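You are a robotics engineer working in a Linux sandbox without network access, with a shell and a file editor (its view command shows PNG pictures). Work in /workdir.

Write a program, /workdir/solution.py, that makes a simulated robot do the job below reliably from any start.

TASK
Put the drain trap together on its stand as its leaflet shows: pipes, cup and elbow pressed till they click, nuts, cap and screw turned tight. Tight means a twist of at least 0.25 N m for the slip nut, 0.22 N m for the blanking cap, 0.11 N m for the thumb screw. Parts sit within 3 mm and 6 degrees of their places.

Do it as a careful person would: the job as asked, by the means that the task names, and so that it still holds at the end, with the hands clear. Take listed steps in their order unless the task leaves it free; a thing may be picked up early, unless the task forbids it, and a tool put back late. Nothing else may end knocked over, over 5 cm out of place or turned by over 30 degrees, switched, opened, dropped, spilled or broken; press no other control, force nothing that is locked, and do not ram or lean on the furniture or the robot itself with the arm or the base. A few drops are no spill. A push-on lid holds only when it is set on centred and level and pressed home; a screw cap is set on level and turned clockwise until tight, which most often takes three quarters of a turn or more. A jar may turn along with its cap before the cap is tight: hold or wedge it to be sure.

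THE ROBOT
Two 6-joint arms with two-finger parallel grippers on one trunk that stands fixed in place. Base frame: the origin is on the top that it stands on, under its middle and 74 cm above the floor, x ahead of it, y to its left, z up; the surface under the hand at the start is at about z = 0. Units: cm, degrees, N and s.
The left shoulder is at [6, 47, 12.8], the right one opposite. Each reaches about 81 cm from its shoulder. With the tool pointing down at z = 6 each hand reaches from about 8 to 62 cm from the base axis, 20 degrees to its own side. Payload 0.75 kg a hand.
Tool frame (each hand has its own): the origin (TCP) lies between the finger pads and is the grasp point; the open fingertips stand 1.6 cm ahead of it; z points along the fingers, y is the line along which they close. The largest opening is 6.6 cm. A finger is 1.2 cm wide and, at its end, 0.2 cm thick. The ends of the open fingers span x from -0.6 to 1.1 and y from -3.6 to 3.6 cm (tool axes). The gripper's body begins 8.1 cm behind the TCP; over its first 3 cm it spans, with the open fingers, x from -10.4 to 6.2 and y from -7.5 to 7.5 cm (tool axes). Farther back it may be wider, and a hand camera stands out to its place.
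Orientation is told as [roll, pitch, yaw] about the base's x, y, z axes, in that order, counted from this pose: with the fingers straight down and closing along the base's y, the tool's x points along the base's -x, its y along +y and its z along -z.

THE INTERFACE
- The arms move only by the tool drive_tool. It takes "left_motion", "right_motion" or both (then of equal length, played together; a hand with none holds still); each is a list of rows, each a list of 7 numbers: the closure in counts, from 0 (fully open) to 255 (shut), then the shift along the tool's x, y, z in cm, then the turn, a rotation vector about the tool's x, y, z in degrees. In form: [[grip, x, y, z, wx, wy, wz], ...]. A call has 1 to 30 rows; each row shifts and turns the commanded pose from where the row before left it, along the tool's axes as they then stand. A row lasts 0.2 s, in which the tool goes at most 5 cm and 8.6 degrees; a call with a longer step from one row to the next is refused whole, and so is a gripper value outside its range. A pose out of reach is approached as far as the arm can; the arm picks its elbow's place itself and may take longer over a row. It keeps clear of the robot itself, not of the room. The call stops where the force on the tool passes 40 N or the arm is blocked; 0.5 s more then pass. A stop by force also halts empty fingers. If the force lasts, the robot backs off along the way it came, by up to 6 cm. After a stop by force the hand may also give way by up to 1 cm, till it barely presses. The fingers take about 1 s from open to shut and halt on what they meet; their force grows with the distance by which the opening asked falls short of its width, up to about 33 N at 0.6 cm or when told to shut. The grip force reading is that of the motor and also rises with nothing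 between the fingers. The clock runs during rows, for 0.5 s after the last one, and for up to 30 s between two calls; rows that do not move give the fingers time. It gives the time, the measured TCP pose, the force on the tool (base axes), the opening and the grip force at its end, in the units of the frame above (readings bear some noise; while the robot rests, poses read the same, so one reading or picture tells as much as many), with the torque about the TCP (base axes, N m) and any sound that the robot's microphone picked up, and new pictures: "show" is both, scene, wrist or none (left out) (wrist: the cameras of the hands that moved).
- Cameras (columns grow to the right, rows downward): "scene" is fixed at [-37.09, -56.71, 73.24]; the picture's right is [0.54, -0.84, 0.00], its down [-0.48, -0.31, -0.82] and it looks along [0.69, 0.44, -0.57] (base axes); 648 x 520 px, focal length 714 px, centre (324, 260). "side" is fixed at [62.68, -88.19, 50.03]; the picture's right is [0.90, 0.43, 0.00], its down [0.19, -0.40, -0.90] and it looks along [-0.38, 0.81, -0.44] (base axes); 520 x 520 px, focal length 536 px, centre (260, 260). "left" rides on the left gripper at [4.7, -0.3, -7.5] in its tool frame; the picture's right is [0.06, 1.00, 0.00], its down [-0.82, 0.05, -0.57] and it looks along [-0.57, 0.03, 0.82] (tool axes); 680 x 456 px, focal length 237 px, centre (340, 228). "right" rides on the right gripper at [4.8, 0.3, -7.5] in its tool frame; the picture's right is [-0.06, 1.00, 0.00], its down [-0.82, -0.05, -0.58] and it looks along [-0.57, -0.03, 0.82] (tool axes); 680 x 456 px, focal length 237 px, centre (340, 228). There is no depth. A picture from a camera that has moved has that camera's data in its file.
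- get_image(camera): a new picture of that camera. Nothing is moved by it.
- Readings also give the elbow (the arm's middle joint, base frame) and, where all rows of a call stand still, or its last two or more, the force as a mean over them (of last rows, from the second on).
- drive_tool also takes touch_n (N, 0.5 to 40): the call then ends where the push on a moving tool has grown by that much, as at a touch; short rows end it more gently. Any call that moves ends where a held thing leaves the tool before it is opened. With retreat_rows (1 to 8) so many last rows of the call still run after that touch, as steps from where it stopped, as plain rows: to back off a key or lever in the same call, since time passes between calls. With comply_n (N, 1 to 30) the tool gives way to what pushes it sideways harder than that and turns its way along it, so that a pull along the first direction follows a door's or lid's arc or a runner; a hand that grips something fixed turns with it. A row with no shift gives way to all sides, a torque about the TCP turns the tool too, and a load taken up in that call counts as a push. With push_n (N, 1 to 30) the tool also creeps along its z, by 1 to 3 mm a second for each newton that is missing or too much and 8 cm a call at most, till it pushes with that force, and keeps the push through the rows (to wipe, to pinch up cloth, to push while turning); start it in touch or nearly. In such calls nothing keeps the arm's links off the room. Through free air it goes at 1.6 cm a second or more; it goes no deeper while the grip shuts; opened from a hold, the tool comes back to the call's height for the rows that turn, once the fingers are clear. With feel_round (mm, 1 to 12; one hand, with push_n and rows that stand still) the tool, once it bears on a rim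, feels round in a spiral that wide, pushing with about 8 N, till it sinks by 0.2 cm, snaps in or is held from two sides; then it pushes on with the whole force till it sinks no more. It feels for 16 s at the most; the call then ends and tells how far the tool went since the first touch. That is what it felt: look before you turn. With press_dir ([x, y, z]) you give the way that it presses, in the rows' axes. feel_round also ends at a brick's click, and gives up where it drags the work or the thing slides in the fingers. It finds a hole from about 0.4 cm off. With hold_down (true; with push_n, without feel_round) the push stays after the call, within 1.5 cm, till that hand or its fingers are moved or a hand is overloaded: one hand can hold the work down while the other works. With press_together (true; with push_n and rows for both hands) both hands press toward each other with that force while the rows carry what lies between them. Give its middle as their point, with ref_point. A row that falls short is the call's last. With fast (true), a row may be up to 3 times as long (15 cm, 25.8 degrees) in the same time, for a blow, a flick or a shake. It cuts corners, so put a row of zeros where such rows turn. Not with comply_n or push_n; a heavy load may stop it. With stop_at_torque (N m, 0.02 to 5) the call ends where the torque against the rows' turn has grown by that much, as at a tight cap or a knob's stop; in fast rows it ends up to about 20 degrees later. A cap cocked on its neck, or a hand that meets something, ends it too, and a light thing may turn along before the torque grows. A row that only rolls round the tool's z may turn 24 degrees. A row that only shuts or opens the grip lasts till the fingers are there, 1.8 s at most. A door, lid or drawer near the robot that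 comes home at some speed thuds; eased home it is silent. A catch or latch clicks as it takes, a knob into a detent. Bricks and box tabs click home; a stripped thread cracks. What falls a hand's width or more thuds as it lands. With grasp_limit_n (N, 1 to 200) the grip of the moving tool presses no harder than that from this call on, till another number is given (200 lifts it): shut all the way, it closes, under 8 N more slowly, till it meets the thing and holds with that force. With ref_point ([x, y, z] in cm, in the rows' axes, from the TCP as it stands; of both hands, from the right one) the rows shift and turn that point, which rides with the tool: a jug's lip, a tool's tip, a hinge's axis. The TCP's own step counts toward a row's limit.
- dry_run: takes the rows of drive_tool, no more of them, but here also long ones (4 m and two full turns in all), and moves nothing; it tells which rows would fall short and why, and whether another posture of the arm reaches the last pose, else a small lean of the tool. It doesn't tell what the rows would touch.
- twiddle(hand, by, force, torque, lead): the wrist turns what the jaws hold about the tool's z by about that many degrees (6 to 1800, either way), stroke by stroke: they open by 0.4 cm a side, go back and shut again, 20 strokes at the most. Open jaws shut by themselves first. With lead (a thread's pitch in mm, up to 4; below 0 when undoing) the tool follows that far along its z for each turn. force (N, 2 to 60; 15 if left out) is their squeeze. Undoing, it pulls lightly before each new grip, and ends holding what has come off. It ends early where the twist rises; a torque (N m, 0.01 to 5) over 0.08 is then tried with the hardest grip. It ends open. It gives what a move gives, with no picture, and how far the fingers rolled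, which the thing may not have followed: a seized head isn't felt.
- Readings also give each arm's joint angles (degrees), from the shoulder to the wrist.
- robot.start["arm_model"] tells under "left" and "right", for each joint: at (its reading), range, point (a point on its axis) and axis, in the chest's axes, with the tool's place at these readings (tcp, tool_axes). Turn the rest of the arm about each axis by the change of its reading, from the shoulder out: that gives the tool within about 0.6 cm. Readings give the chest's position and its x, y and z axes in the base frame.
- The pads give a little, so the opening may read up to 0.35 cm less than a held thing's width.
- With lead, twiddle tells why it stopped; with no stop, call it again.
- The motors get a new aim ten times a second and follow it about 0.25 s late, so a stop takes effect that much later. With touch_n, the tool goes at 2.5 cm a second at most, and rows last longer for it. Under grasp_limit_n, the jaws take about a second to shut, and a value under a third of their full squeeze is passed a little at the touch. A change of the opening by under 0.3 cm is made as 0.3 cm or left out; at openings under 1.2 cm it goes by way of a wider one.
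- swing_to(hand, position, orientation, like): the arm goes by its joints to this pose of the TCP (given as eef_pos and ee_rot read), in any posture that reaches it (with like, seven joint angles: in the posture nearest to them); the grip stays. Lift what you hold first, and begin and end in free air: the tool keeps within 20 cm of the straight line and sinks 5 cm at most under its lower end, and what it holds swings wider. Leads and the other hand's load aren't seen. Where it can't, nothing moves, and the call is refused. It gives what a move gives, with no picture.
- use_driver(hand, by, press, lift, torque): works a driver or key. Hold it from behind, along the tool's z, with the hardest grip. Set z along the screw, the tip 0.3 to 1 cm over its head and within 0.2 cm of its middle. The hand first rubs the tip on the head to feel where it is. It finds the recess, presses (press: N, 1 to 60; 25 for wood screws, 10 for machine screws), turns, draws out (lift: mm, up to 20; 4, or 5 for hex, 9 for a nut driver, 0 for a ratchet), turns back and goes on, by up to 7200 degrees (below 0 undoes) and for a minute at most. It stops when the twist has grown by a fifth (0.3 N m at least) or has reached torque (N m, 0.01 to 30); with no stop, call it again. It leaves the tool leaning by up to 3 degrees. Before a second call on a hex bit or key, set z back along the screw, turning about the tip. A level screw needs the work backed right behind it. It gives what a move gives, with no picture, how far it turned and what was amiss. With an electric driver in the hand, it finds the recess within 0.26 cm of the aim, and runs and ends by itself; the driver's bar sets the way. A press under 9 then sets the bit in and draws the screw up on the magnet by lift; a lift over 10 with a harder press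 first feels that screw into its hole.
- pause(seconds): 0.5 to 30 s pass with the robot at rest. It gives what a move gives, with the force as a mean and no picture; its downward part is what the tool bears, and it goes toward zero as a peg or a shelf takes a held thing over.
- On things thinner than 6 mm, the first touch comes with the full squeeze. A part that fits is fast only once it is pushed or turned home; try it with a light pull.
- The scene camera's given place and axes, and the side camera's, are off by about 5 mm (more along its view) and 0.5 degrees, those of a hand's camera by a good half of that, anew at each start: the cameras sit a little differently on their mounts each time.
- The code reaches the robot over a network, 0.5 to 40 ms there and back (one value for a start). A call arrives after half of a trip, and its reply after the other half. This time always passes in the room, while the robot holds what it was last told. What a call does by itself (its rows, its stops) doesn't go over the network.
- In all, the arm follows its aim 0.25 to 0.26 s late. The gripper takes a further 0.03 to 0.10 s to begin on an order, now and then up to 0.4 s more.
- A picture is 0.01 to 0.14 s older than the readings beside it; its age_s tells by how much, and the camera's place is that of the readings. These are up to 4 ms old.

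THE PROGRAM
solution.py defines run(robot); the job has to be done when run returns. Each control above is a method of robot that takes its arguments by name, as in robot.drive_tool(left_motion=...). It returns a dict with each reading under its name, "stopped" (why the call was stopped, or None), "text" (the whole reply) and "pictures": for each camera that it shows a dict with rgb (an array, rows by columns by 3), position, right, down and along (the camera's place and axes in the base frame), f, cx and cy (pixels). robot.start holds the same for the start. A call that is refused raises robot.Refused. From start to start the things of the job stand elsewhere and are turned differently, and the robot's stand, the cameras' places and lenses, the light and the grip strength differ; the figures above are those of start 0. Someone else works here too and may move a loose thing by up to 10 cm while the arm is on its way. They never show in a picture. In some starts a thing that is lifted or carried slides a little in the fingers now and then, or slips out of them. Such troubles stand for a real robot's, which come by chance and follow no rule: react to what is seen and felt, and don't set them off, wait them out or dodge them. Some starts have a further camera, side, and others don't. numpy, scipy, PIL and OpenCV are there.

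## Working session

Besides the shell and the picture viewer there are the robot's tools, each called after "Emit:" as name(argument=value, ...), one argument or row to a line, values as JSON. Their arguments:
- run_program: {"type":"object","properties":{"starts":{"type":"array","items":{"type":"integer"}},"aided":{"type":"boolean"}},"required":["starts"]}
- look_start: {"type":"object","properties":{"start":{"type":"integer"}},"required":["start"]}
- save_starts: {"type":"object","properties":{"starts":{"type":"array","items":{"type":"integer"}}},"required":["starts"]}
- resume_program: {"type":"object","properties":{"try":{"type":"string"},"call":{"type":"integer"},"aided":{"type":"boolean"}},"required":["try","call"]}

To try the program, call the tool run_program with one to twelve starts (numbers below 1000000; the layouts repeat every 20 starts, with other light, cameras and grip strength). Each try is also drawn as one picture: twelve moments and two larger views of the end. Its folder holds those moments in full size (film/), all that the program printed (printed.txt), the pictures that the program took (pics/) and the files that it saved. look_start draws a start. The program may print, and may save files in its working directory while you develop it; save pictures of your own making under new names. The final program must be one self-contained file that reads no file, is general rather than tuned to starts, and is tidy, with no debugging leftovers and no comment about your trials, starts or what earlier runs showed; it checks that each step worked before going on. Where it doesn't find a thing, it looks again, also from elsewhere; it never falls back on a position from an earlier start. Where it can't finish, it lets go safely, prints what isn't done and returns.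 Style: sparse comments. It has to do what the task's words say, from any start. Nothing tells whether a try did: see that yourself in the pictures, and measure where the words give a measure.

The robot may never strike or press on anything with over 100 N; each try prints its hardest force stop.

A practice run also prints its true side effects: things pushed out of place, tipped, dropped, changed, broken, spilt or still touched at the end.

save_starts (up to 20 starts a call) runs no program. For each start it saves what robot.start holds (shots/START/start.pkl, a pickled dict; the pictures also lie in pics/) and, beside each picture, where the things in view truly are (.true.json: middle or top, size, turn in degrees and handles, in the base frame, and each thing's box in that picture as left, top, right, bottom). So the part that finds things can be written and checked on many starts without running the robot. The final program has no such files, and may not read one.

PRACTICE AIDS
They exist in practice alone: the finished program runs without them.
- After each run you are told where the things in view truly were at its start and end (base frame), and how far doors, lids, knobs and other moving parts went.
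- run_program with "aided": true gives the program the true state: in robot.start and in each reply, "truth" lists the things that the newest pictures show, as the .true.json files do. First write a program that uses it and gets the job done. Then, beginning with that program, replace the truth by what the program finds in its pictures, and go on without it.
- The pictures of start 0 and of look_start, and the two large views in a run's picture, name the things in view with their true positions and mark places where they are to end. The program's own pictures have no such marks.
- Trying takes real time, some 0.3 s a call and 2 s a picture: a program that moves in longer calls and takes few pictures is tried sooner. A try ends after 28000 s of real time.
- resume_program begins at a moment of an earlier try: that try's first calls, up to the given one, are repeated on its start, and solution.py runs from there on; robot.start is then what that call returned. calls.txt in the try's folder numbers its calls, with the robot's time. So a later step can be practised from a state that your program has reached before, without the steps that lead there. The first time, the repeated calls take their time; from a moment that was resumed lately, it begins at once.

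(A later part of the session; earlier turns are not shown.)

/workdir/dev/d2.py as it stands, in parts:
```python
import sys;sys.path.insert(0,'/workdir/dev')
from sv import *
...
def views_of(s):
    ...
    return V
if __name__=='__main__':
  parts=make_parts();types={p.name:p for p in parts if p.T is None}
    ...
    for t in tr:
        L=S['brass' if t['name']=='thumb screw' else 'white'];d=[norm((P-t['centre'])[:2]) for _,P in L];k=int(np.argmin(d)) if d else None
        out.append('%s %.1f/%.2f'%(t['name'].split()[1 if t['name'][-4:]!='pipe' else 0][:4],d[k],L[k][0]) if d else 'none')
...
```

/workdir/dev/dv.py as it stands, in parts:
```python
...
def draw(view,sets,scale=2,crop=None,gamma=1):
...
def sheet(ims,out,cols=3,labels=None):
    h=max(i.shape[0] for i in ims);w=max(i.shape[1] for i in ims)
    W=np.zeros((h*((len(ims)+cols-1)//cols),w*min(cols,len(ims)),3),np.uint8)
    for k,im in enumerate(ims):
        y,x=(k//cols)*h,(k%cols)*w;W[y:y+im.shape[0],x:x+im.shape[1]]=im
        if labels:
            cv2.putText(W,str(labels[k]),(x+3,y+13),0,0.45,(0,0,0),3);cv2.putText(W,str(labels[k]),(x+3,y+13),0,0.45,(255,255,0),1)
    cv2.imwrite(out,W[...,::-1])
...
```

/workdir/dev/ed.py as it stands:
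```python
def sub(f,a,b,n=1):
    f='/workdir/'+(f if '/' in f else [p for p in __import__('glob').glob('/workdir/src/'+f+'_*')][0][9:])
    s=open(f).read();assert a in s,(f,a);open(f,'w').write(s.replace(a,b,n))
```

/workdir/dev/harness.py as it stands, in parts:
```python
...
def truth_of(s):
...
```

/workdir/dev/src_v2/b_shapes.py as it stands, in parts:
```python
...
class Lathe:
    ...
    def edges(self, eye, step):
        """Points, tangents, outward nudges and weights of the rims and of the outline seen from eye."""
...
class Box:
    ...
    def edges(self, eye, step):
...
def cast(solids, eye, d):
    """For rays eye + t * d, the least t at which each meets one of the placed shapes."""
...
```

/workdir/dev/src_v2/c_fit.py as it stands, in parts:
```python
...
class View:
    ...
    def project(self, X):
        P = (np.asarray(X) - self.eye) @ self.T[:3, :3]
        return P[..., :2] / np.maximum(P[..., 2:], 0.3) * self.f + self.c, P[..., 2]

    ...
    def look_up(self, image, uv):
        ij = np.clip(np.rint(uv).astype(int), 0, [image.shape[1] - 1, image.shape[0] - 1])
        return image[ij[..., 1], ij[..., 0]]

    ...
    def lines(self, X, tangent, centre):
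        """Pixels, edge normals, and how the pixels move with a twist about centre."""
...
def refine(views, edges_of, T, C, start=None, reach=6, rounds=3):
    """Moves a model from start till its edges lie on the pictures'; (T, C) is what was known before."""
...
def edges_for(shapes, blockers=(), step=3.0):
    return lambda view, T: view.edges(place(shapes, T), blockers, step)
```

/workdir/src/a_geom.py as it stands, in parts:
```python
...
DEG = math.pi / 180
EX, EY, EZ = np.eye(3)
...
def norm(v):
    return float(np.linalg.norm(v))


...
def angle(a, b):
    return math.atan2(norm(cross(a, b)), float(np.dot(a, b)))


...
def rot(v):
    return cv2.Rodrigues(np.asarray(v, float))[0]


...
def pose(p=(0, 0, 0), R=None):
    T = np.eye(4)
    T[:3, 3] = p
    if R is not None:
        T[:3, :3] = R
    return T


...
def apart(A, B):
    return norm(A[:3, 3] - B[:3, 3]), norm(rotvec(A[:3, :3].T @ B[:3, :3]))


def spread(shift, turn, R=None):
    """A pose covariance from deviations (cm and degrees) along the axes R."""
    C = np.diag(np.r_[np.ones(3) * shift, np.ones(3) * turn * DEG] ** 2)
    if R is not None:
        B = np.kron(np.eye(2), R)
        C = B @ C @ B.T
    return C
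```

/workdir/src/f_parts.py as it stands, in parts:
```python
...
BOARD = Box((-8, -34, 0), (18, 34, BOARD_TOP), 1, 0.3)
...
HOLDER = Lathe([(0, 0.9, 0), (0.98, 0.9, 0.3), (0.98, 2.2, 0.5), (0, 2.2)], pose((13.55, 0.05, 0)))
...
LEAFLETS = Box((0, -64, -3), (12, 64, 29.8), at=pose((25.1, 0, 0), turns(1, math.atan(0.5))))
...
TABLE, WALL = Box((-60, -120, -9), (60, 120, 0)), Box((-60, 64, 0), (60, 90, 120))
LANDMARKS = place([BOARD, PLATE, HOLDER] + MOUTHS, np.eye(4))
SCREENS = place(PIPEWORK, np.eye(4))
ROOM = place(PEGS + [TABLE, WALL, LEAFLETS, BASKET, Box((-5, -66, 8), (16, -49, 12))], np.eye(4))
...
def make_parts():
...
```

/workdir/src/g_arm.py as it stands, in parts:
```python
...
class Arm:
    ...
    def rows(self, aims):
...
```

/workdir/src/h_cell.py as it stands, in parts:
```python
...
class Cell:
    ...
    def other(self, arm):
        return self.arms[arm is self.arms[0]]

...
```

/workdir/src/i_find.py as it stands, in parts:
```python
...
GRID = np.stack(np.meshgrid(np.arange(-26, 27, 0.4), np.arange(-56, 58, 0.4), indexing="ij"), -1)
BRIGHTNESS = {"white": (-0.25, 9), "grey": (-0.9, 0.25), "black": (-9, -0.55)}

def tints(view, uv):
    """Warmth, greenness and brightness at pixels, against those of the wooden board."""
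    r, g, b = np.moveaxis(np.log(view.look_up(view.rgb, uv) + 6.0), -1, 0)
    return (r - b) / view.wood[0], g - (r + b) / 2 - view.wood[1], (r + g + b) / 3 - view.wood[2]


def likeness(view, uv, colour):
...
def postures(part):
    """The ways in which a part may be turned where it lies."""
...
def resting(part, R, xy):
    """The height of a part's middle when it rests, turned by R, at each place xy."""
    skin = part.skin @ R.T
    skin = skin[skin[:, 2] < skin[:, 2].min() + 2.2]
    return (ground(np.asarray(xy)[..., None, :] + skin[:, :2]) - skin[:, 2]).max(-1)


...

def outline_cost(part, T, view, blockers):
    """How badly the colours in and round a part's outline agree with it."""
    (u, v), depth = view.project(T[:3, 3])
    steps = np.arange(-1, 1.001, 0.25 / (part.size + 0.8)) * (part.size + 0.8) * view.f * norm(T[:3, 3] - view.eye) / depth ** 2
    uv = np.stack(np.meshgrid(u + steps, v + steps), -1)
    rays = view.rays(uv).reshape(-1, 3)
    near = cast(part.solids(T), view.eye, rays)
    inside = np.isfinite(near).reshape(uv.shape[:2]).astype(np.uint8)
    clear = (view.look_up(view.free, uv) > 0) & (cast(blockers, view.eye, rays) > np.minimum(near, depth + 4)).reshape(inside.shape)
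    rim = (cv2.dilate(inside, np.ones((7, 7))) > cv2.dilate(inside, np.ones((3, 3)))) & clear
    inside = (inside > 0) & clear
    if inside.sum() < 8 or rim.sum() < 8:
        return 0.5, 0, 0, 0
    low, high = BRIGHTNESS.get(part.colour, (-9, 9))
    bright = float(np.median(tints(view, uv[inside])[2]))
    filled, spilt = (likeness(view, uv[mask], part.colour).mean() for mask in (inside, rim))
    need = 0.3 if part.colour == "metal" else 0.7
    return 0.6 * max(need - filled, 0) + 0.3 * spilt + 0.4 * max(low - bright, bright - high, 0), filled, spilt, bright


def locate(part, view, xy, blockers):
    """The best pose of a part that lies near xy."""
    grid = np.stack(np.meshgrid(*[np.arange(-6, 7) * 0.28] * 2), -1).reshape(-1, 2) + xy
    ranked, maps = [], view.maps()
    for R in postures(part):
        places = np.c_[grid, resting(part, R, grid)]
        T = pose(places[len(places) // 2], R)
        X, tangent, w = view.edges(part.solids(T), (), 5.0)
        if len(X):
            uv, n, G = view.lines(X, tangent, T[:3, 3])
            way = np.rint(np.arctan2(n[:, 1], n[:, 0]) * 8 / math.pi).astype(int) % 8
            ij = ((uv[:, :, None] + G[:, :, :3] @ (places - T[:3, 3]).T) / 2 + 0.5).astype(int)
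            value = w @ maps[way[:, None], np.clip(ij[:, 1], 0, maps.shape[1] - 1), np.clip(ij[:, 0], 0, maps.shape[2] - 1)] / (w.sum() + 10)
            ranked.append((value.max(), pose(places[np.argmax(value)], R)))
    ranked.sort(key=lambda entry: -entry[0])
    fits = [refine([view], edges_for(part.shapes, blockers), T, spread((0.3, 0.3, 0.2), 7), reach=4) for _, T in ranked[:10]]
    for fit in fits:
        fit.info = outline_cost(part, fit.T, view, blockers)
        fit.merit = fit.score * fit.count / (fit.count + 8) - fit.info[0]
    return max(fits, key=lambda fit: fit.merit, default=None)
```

View /workdir/v/s.png

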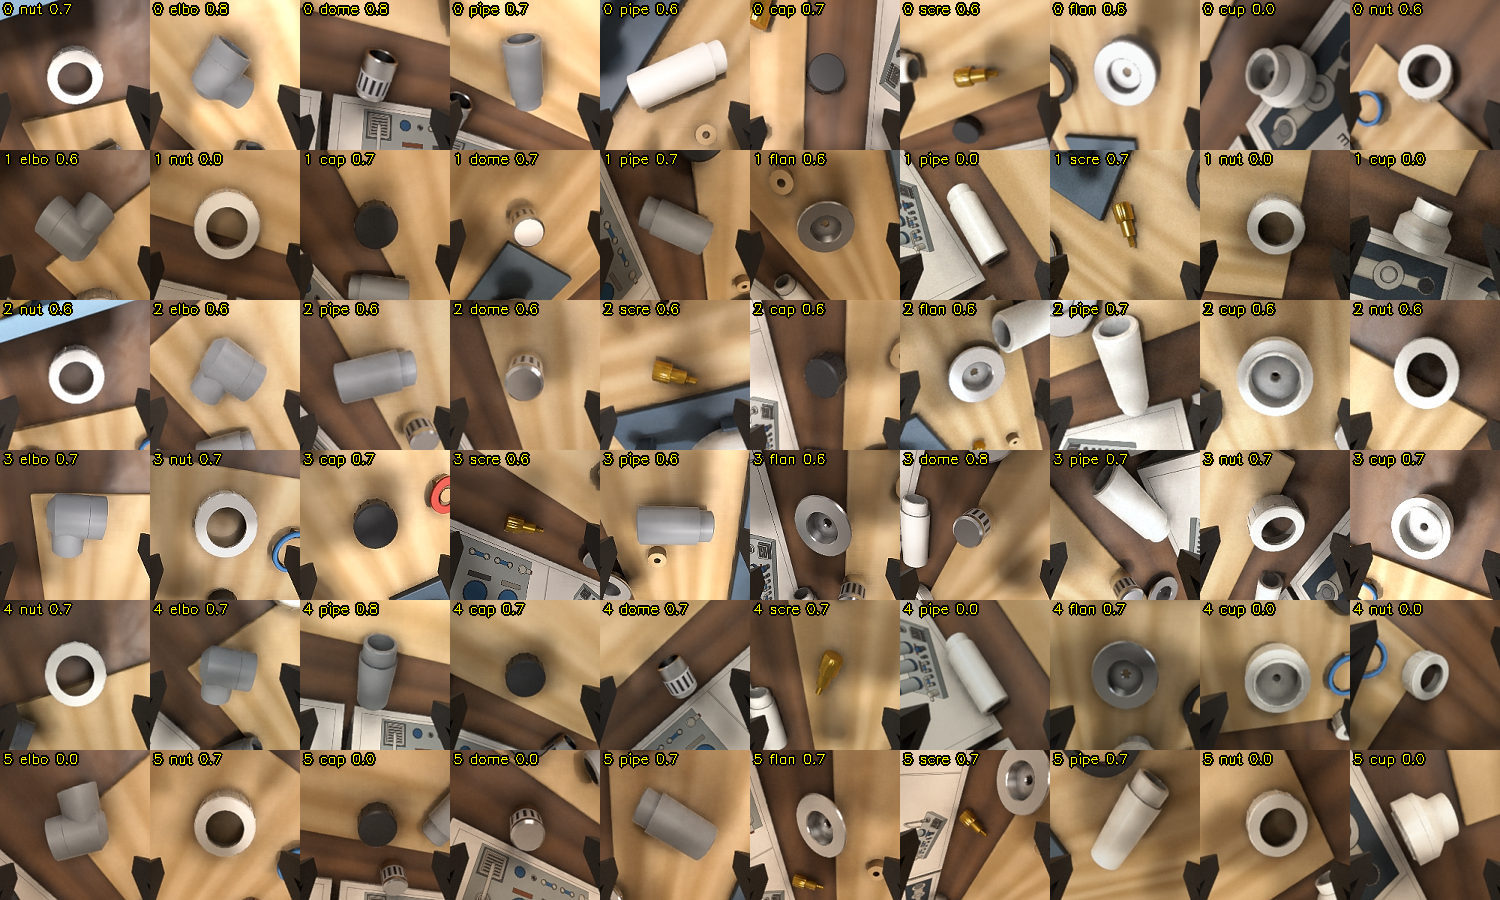

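```bash
cd /workdir/dev; cat > /tmp/e.py <<'E'
import sys;sys.path.insert(0,'/workdir/dev')
from ed import *
sub('i','''    clear = (view.look_up(view.free, uv) > 0) & (cast(blockers, view.eye, rays) > np.minimum(near, depth + 4)).reshape(inside.shape)
''','''    others = cast([solid for solid in blockers if solid[0] not in WOOD] + view.hidden_by, view.eye, rays)
    clear = (view.look_up(view.free, uv) > 0) & (others >= near).reshape(inside.shape)
''')
sub('i','''    if inside.sum() < 8 or rim.sum() < 8:
        return 0.5, 0, 0, 0''','''    if inside.sum() < 8:
        return 0.5, 0, 0, 0''')
sub('i','''    filled, spilt = (likeness(view, uv[mask], part.colour).mean() for mask in (inside, rim))
''','''    filled, spilt = likeness(view, uv[inside], part.colour).mean(), (likeness(view, uv[rim], part.colour).sum() + 5) / (rim.sum() + 10)
''')
sub('i','''BRIGHTNESS =''','''WOOD = (BOARD, TABLE, HOLDER)
BRIGHTNESS =''')
sub('i','''refine([view], edges_for(part.shapes, blockers), T''','''refine([view], edges_for(part.shapes, [solid for solid in blockers if solid[0] not in (BOARD, TABLE, LEAFLETS)]), T''')
E
python3 /tmp/e.py; cat > d3.py <<'E'
from d2 import *
from multiprocessing import Pool
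parts=make_parts();types={p.name:p for p in parts if p.T is None}
short=lambda n:n.split()[1 if n[-4:]!='pipe' else 0][:4]
def one(s):
    V=views_of(s);tr=sorted([t for t in truth_of(s)[0] if t['name'] in types],key=lambda t:t['centre'][1]);t0=time.time()
    solids=LANDMARKS+SCREENS+ROOM+[x for p in parts if p.T is not None for x in p.solids()];rows=[]
    for k,(t,v) in enumerate(zip(tr,V[12:])):
        xy=t['centre'][:2]+np.random.default_rng(k).normal(size=2)*.3
        F={n:locate(p,v,xy,solids) for n,p in types.items() if (p.colour=='brass')==(t['name']=='thumb screw')}
        F={n:f for n,f in F.items() if f}
        rows.append((s,t['name'],t['tilt'],k,{n:(f.merit,f.score,f.count,*f.info,angle(f.T[:3,2],EZ)/DEG,norm(f.T[:3,3]-t['centre'])) for n,f in F.items()},{n:f.T for n,f in F.items()}))
    return rows,time.time()-t0
if __name__=='__main__':
    res=Pool(2).map(one,list(map(int,sys.argv[1:])));rows=sum((r for r,_ in res),[]);pickle.dump(rows,open('/tmp/rows.pkl','wb'))
    print('secs',[round(t) for _,t in res]);ims=[];lab=[];cache={}
    for s,name,tilt,k,F,T in rows:
        o=sorted(F,key=lambda n:-F[n][0]);rival=next((n for n in o if n!=name),name)
        if o[0]!=name or abs(F[name][7]-tilt)>14 or (len(o)>1 and F[name][0]-F[o[1]][0]<.06):
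            print(s,short(name),'tilt',tilt,np.round(F.get(name,0),2),'|',short(rival),np.round(F[rival],2)[[0,1,4,5]])
            if s not in cache: cache={s:views_of(s)}
            v=cache[s][12+k];u=v.project(T[name][:3,3])[0]
            ims.append(draw(v,[v.edges(types[n].solids(T[n]),(),4.)[0] for n in (name,rival)],1.25,(u[0]-75,u[1]-75,u[0]+75,u[1]+75)));lab.append('%d %s %s'%(s,short(name),short(rival)))
    if ims: sheet(ims,'/workdir/v/s.png',8,lab)
    for n in types:
        A=np.array([F[n] for s,name,tilt,d,F,P in rows if name==n and n in F]);print(short(n),len(A),'min',A.min(0)[[0,1,4,5,6]].round(2),'med',np.median(A,0)[[0,1,4,5,6]].round(2),'max',A.max(0)[[0,1,4,5,6]].round(2))
E
time python3 d3.py 0 1 2 3 4 5 6 7 8 9 10 11
```

```text
secs [10, 10, 10, 10, 10, 10, 10, 10, 10, 11, 10, 11]
0 cap tilt 0 [  0.51   0.63 138.7    0.09   0.67   0.22  -0.69  91.99   1.94] | dome [0.54 0.6  0.82 0.05]
0 cup tilt 123 [  0.56   0.61 230.1    0.03   1.     0.06  -0.27 123.81   0.33] | dome [0.5  0.57 0.99 0.08]
1 cap tilt 0 [ 0.51  0.56 93.4   0.01  0.81  0.03 -1.19 25.44  0.61] | dome [0.36 0.4  0.89 0.04]
1 cup tilt 72 [  0.5    0.55 224.8    0.03   1.     0.08   0.08  66.8    0.2 ] | elbo [0.5  0.56 0.66 0.04]
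2 nut tilt 0 [  0.67   0.78 182.1    0.08   1.     0.25   0.39   0.56   0.15] | flan [0.62 0.69 0.93 0.09]
2 dome tilt 0 [  0.49   0.54 143.3    0.02   0.69   0.05  -0.28 106.67   0.66] | cap [0.29 0.43 0.71 0.03]
2 cap tilt 16 [ 0.32  0.36 90.4   0.01  0.84  0.04 -0.97 30.17  0.84] | dome [0.35 0.4  0.7  0.08]
2 long tilt 102 [  0.43   0.49 180.5    0.04   0.97   0.13   0.08 100.86   0.31] | shor [0.48 0.54 0.99 0.11]
3 cap tilt 0 [ 0.59  0.65 94.4   0.01  0.8   0.03 -1.1  25.49  0.64] | dome [0.47 0.52 0.95 0.04]
3 dome tilt 0 [ 0.5   0.55 89.8   0.01  0.8   0.03 -0.5  14.64  0.43] | cap [0.4  0.48 0.76 0.03]
3 long tilt 90 [  0.64   0.69 166.     0.01   0.98   0.04   0.2   90.33   1.83] | nut [0.59 0.7  1.   0.25]
4 cap tilt 0 [ 0.56  0.62 87.8   0.01  0.74  0.03 -1.17 33.19  0.82] | dome [0.35 0.38 0.79 0.03]
4 long tilt 90 [  0.48   0.52 151.     0.02   0.98   0.05   0.22  90.7    0.15] | dome [0.49 0.58 1.   0.18]
5 nut tilt 0 [  0.66   0.69 190.7    0.01   0.9    0.02   0.06   0.52   0.07] | flan [0.61 0.65 0.62 0.02]
6 dome tilt 0 [ 0.53  0.59 90.3   0.01  0.87  0.05 -0.23 24.12  0.67] | cap [0.32 0.44 0.69 0.03]
7 cap tilt 0 [ 0.38  0.43 95.    0.01  0.8   0.05 -1.15  1.23  0.08] | dome [0.52 0.56 0.54 0.05]
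8 cap tilt 0 [ 0.55  0.61 86.6   0.01  0.77  0.03 -0.77 27.67  0.78] | dome [0.32 0.36 0.93 0.03]
8 shor tilt 90 [  0.45   0.49 155.     0.01   1.     0.04  -0.38  90.42   0.05] | elbo [0.44 0.52 0.72 0.2 ]
9 nut tilt 0 [  0.65   0.69 188.3    0.01   0.97   0.03   0.24   1.63   0.04] | flan [0.6  0.65 0.68 0.04]
9 cap tilt 17 [ 0.38  0.43 99.2   0.01  0.86  0.04 -0.92 15.63  0.02] | dome [0.35 0.39 0.75 0.07]
9 dome tilt 0 [  0.35   0.38 114.     0.01   0.78   0.03  -0.24 179.27   0.13] | flan [0.2  0.22 0.42 0.02]
9 cup tilt 71 [  0.28   0.53 240.8    0.23   0.98   0.15  -0.7   70.54   0.22] | flan [0.28 0.37 0.97 0.25]
10 cap tilt 27 [ 0.28  0.31 91.3   0.01  0.87  0.04 -1.15 25.1   0.16] | dome [0.22 0.25 0.68 0.05]
10 dome tilt 0 [ 0.55  0.62 85.4   0.02  0.86  0.06 -0.3  16.    0.43] | cap [0.37 0.55 0.89 0.1 ]
11 shor tilt 90 [  0.49   0.52 170.5    0.01   0.97   0.02  -0.36  89.66   0.12] | dome [0.44 0.53 0.83 0.21]
11 cap tilt 0 [ 0.5   0.57 99.4   0.03  0.89  0.1  -0.67  0.97  0.14] | dome [0.45 0.53 0.97 0.13]
11 dome tilt 0 [ 0.45  0.63 96.7   0.12  0.87  0.41 -0.43 13.46  0.31] | elbo [0.43 0.54 0.64 0.16]
11 long tilt 90 [  0.52   0.64 165.5    0.08   0.99   0.28   0.06  90.5    0.08] | nut [0.56 0.73 1.   0.47]
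long 12 min [0.43 0.49 0.91 0.02 0.06] med [0.61 0.65 0.98 0.03 0.12] max [0.66 0.71 1.   0.28 0.41]
shor 12 min [ 0.32  0.34  0.88  0.02 -0.38] med [ 0.49  0.52  0.98  0.02 -0.23] max [ 0.6   0.63  1.    0.04 -0.1 ]
cap 12 min [ 0.28  0.31  0.67  0.03 -1.19] med [ 0.5   0.56  0.8   0.04 -1.07] max [ 0.59  0.65  0.89  0.22 -0.67]
nut 24 min [ 0.59  0.62  0.84  0.02 -0.08] med [0.66 0.73 0.93 0.05 0.24] max [0.8  0.89 1.   0.52 0.41]
cup 12 min [ 0.28  0.51  0.78  0.02 -0.7 ] med [ 0.51  0.57  0.98  0.06 -0.11] max [0.63 0.67 1.   0.32 0.35]
elbo 12 min [ 0.33  0.45  0.75  0.02 -0.47] med [ 0.5   0.58  0.99  0.04 -0.21] max [ 0.6   0.63  1.    0.31 -0.06]
flan 12 min [ 0.43  0.45  0.85  0.02 -0.62] med [ 0.54  0.57  0.96  0.02 -0.26] max [0.58 0.62 1.   0.1  0.46]
scre 12 min [ 0.25  0.29  0.7   0.03 -1.28] med [ 0.34  0.39  0.9   0.04 -0.83] max [ 0.47  0.52  0.97  0.16 -0.54]
dome 12 min [ 0.35  0.38  0.53  0.03 -0.67] med [ 0.5   0.56  0.79  0.05 -0.26] max [0.56 0.63 0.88 0.41 0.38]
real	1m4.200s
user	2m5.531s
sys	0m0.319s
```

View /workdir/v/s.png

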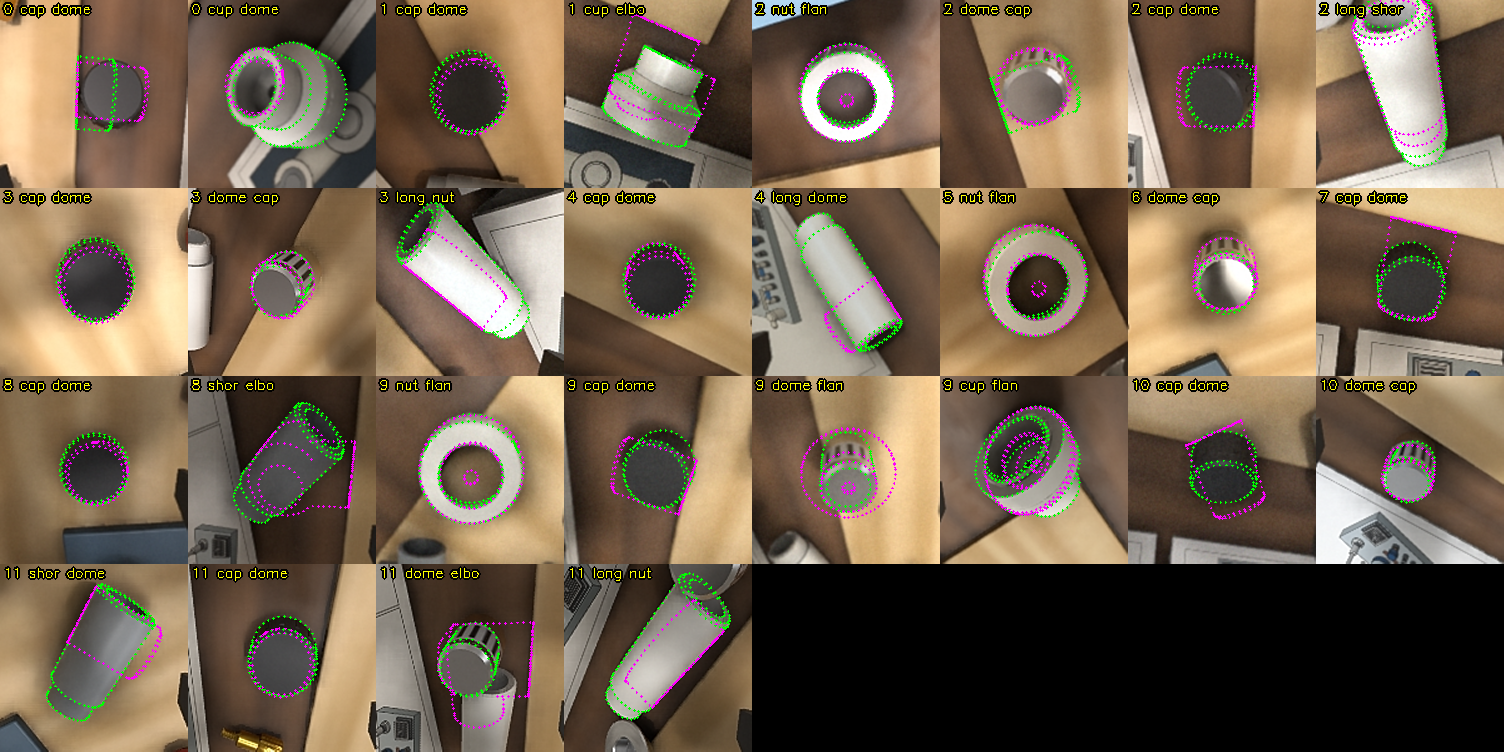

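```bash
cd /workdir/dev; cat > /tmp/e.py <<'E'
s=open('/workdir/src/i_find.py').read()
s=s[:s.index('def outline_cost')]+'''def wobble(part, T):
    """How far a pose is from one in which the part could rest."""
    xy = T[:2, 3] + np.array([(0, 0), (0.35, 0), (-0.35, 0), (0, 0.35), (0, -0.35)])
    level = resting(part, T[:3, :3], xy)
    leaned = [resting(part, rot(np.array([math.cos(a), math.sin(a), 0]) * 11 * DEG) @ T[:3, :3], xy) for a in np.arange(8) * math.pi / 4]
    return float((np.maximum(level - np.min(leaned, 0) - 0.02, 0) * 6 + np.maximum(np.abs(level - T[2, 3]) - 0.3, 0)).min())


def evidence(part, fit, view, scene):
    """How much of a picture's edges and colours the part explains in this pose."""
    T = fit.T
    (u, v), depth = view.project(T[:3, 3])
    scale = view.f * norm(T[:3, 3] - view.eye) / max(depth, 2) ** 2
    steps = np.arange(-part.size - 0.8, part.size + 0.8, 0.2) * scale
    uv = np.stack(np.meshgrid(u + steps, v + steps), -1)
    rays = view.rays(uv).reshape(-1, 3)
    near = cast(part.solids(T), view.eye, rays).reshape(uv.shape[:2])
    others = cast([solid for solid in scene if solid[0] not in WOOD] + view.hidden_by, view.eye, rays).reshape(near.shape)
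    clear = (view.look_up(view.free, uv) > 0) & (others >= near)
    inside = np.isfinite(near) & clear
    rim = (cv2.dilate(inside.astype(np.uint8), np.ones((7, 7))) > cv2.dilate(inside.astype(np.uint8), np.ones((3, 3)))) & clear
    if inside.sum() < 8:
        return 0.0
    low, high = BRIGHTNESS[part.colour]
    bright = np.median(tints(view, uv[inside])[2])
    like = likeness(view, uv, part.colour)
    filled = np.where(np.isinf(others), like - 0.6, np.minimum(like - 0.6, 0.1))[inside].sum()
    area = 0.04 * (1.6 * filled - 0.6 * like[rim].sum() - 1.5 * inside.sum() * max(low - bright, bright - high, 0))
    fit.info = bright, like[inside].mean(), area, (fit.score - 0.2) * fit.count * 3 * max(depth, 6) / view.f, wobble(part, T)
    return area + (fit.score - 0.2) * fit.count * 3 * max(depth, 6) / view.f


def locate(part, view, xy, scene):
    """The likely poses of a part that lies near xy, the best first."""
    grid = np.stack(np.meshgrid(*[np.arange(-6, 7) * 0.28] * 2), -1).reshape(-1, 2) + xy
    ranked, maps = [], view.maps()
    for R in postures(part):
        places = np.c_[grid, resting(part, R, grid)]
        T = pose(places[len(places) // 2], R)
        X, tangent, w = view.edges(part.solids(T), (), 5.0)
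        if len(X):
            uv, n, G = view.lines(X, tangent, T[:3, 3])
            way = np.rint(np.arctan2(n[:, 1], n[:, 0]) * 8 / math.pi).astype(int) % 8
            ij = ((uv[:, :, None] + G[:, :, :3] @ (places - T[:3, 3]).T) / 2 + 0.5).astype(int)
            value = w @ (maps[way[:, None], np.clip(ij[:, 1], 0, maps.shape[1] - 1), np.clip(ij[:, 0], 0, maps.shape[2] - 1)] - 0.15)
            ranked.append((value.max(), pose(places[np.argmax(value)], R)))
    ranked = sorted(ranked, key=lambda entry: -entry[0])
    ranked = sorted(ranked[:30] + [entry for entry in ranked[30:] if entry[1][2, 2] > 0.999],
                    key=lambda entry: -entry[0] * (1 - 0.4 * min(wobble(part, entry[1]), 1)))
    edges_of, fits = edges_for(part.shapes, [solid for solid in scene if solid[0] not in (BOARD, TABLE, LEAFLETS)]), []
    for _, T in ranked[:8]:
        fit = refine([view], edges_of, T, spread((0.3, 0.3, 0.15), 5 if abs(T[2, 2]) < 0.999 else (1, 1, 5)), reach=4)
        if not any(alike(part, fit.T, other.T) for other in fits):
            fit.prior = -4 * min(wobble(part, fit.T), 1)
            fit.merit = evidence(part, fit, view, scene) + fit.prior
            fits.append(fit)
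    return sorted(fits, key=lambda fit: -fit.merit)


def alike(part, A, B):
    turn = apart(A, B)[1] if len(part.spins) == 1 else angle(A[:3, 2], B[:3, 2])
    return apart(A, B)[0] < 0.15 and turn < 3 * DEG
'''
s=s.replace('''{"white": (-0.25, 9), "grey": (-0.9, 0.25), "black": (-9, -0.55)}''','''{"white": (-0.3, 9), "grey": (-0.7, 0.05), "black": (-9, -0.6), "metal": (-0.7, 9), "brass": (-9, 9), "red": (-9, 9), "blue": (-9, 9)}''')
open('/workdir/src/i_find.py','w').write(s)
s=open('/workdir/dev/d3.py').read()
s=s.replace("F={n:f for n,f in F.items() if f}","F={n:f[0] for n,f in F.items() if f}").replace("(f.merit,f.score,f.count,*f.info,angle","(f.merit,f.score,*f.info,angle").replace("abs(F[name][7]-tilt)>14 or (len(o)>1 and F[name][0]-F[o[1]][0]<.06)","abs(F[name][7]-tilt)>8 or F[name][8]>.7 or (len(o)>1 and F[name][0]-F[o[1]][0]<1.5)")
s=s.replace("[[0,1,4,5]]","[:7]").replace("[[0,1,4,5,6]]","[:7]").replace("print(s,short(name),'tilt',tilt,","print(s,short(name),tilt,").replace("if __name__","np.set_printoptions(formatter={'float':lambda x:'%.2g'%x})\nif __name__")
open('/workdir/dev/d3.py','w').write(s)
E
python3 /tmp/e.py; time python3 d3.py 0 1 2 3 4 5 6 7 8 9 10 11
```

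```text
secs [11, 12, 11, 12, 12, 12, 11, 11, 11, 11, 11, 11]
0 elbo 90 [21 0.49 -0.17 0.98 12 11 0.52 87 0.73] | dome [9.7 0.35 -0.1 1 5.8 3.9 0]
0 cap 0 [11 0.48 -0.71 0.93 5.5 5.3 0 0.47 0.2] | nut [10 0.68 -0.66 0.52 -8.2 19 0.08]
0 scre 90 [4 0.31 -0.55 0.84 1.9 2.1 0 77 0.17] | scre [4 0.31 -0.55 0.84 1.9 2.1 0]
1 elbo 75 [23 0.61 -0.23 0.98 13 9.6 0 74 0.8] | cup [9.2 0.23 -0.24 0.87 8.7 1.1 0.15]
1 scre 90 [5.8 0.44 -0.66 0.8 1.5 4.3 0.01 77 0.13] | scre [5.8 0.44 -0.66 0.8 1.5 4.3 0.01]
2 elbo 90 [19 0.45 -0.07 0.99 13 6.4 0 91 0.73] | nut [6.6 0.27 -0.07 0.93 5.1 2.2 0.17]
2 dome 0 [7.5 0.43 -0.31 0.73 2 5.5 0 1.8e+02 0.17] | cap [1.4 0.38 -0.29 0.76 -2.2 3.7 0]
2 scre 90 [7.4 0.47 -0.69 0.96 2.8 4.8 0.05 81 0.09] | scre [7.4 0.47 -0.69 0.96 2.8 4.8 0.05]
3 elbo 90 [20 0.54 -0.1 0.97 12 8.1 0.01 89 0.83] | flan [7.7 0.16 -0.09 0.84 9.4 -1.5 0.05]
3 dome 0 [8 0.48 -0.51 0.7 1.6 6.4 0 1.8e+02 0.07] | cap [6.7 0.48 -0.5 0.76 1.2 5.5 0]
3 long 90 [26 0.69 0.19 0.97 9.2 17 0 90 1.8] | nut [19 0.68 0.26 1 4.9 14 0.1]
4 elbo 90 [20 0.5 -0.19 1 13 7.3 0 90 0.73] | flan [7.5 0.13 -0.21 0.87 10 -2.8 0]
4 shor 79 [21 0.54 -0.28 0.99 9.1 13 0.16 80 0.06] | long [21 0.46 -0.25 0.99 11 11 0]
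4 scre 90 [5.6 0.37 -0.84 0.98 3 2.6 0 78 0.1] | scre [5.6 0.37 -0.84 0.98 3 2.6 0]
5 dome 0 [8.3 0.5 -0.12 0.76 0.91 7.4 0 1.8e+02 0.13] | nut [3.9 0.3 -0.13 0.89 1.3 4 0.35]
6 elbo 102 [16 0.36 -0.36 0.9 8.3 7.8 0 86 0.91] | dome [9.2 0.5 -0.22 1 3.4 7.8 0.5]
6 scre 90 [7.4 0.48 -0.9 0.89 2.3 5.1 0 76 0.14] | scre [7.4 0.48 -0.9 0.89 2.3 5.1 0]
7 scre 90 [4 0.34 -0.82 0.87 2.1 2.3 0.12 75 0.09] | scre [4 0.34 -0.82 0.87 2.1 2.3 0.12]
7 long 93 [23 0.71 0.33 1 12 15 1.7 93 0.06] | nut [23 0.67 0.33 1 4.5 19 0.12]
8 elbo 90 [30 0.56 -0.09 1 12 18 0 87 0.85] | cup [11 0.3 -0.1 0.9 8.3 5 0.6]
8 scre 90 [2.1 0.33 -0.89 0.92 0.36 2 0.06 76 0.22] | scre [2.1 0.33 -0.89 0.92 0.36 2 0.06]
9 elbo 90 [28 0.5 -0.25 0.98 13 15 0.1 90 0.77] | dome [12 0.44 -0.19 0.99 5 6.7 0]
9 dome 0 [7.2 0.38 -0.24 0.78 2.9 4.3 0 1.8e+02 0.14] | cap [0.59 0.33 -0.24 0.83 -2.1 2.7 0]
9 scre 90 [4.8 0.36 -0.89 0.94 2.6 2.8 0.15 74 0.11] | scre [4.8 0.36 -0.89 0.94 2.6 2.8 0.15]
10 elbo 90 [21 0.45 -0.48 0.99 12 9.2 0 89 0.73] | flan [6.8 0.12 -0.46 0.93 10 -3.5 0]
11 elbo 90 [22 0.6 -0.3 0.98 13 10 0.07 90 0.72] | dome [8.3 0.4 -0.1 0.97 3.7 5.4 0.19]
11 dome 0 [9.2 0.58 -0.57 0.61 -0.98 10 0 85 1.6] | cap [9.7 0.68 -0.86 0.38 -3.9 14 0]
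long 12 min [16 0.49 0.06 0.92 4.9 10 0] med [29 0.65 0.13 0.98 13 16 0] max [33 0.71 0.42 1 17 20 1.7]
shor 12 min [17 0.34 -0.38 0.88 8.5 5.3 0] med [20 0.52 -0.23 0.98 12 8.7 0] max [24 0.63 -0.1 1 12 16 0.16]
cap 12 min [6.1 0.31 -1.2 0.72 2.1 2.1 0] med [9.2 0.48 -1.1 0.83 4 5.5 0] max [12 0.61 -0.67 0.93 5.5 8.1 0]
nut 24 min [23 0.61 -0.09 0.83 4.3 16 0] med [28 0.73 0.25 0.93 7.6 20 0] max [35 0.89 0.41 1 12 26 0]
cup 12 min [15 0.5 -0.71 0.78 -1.1 10 0] med [30 0.57 -0.11 0.98 12 17 0] max [32 0.67 0.35 1 17 21 0.1]
elbo 12 min [13 0.36 -0.48 0.9 6.2 6.4 0] med [21 0.5 -0.21 0.98 12 9.4 0] max [30 0.63 -0.07 1 13 18 0.52]
flan 12 min [21 0.44 -0.62 0.86 5.9 9.5 0] med [27 0.57 -0.25 0.97 14 15 0] max [31 0.62 0.46 1 15 17 0]
scre 12 min [0.75 0.3 -1.2 0.74 0.31 1.7 0] med [4.3 0.35 -0.87 0.91 2 2.7 0.09] max [7.4 0.48 -0.55 0.98 3 5.1 0.66]
dome 12 min [6.1 0.38 -0.57 0.61 -0.98 4.3 0] med [7.6 0.5 -0.26 0.75 1.7 6.3 0] max [11 0.58 0.36 0.89 3.4 10 0.61]
real	1m10.832s
user	2m17.513s
sys	0m0.379s
```

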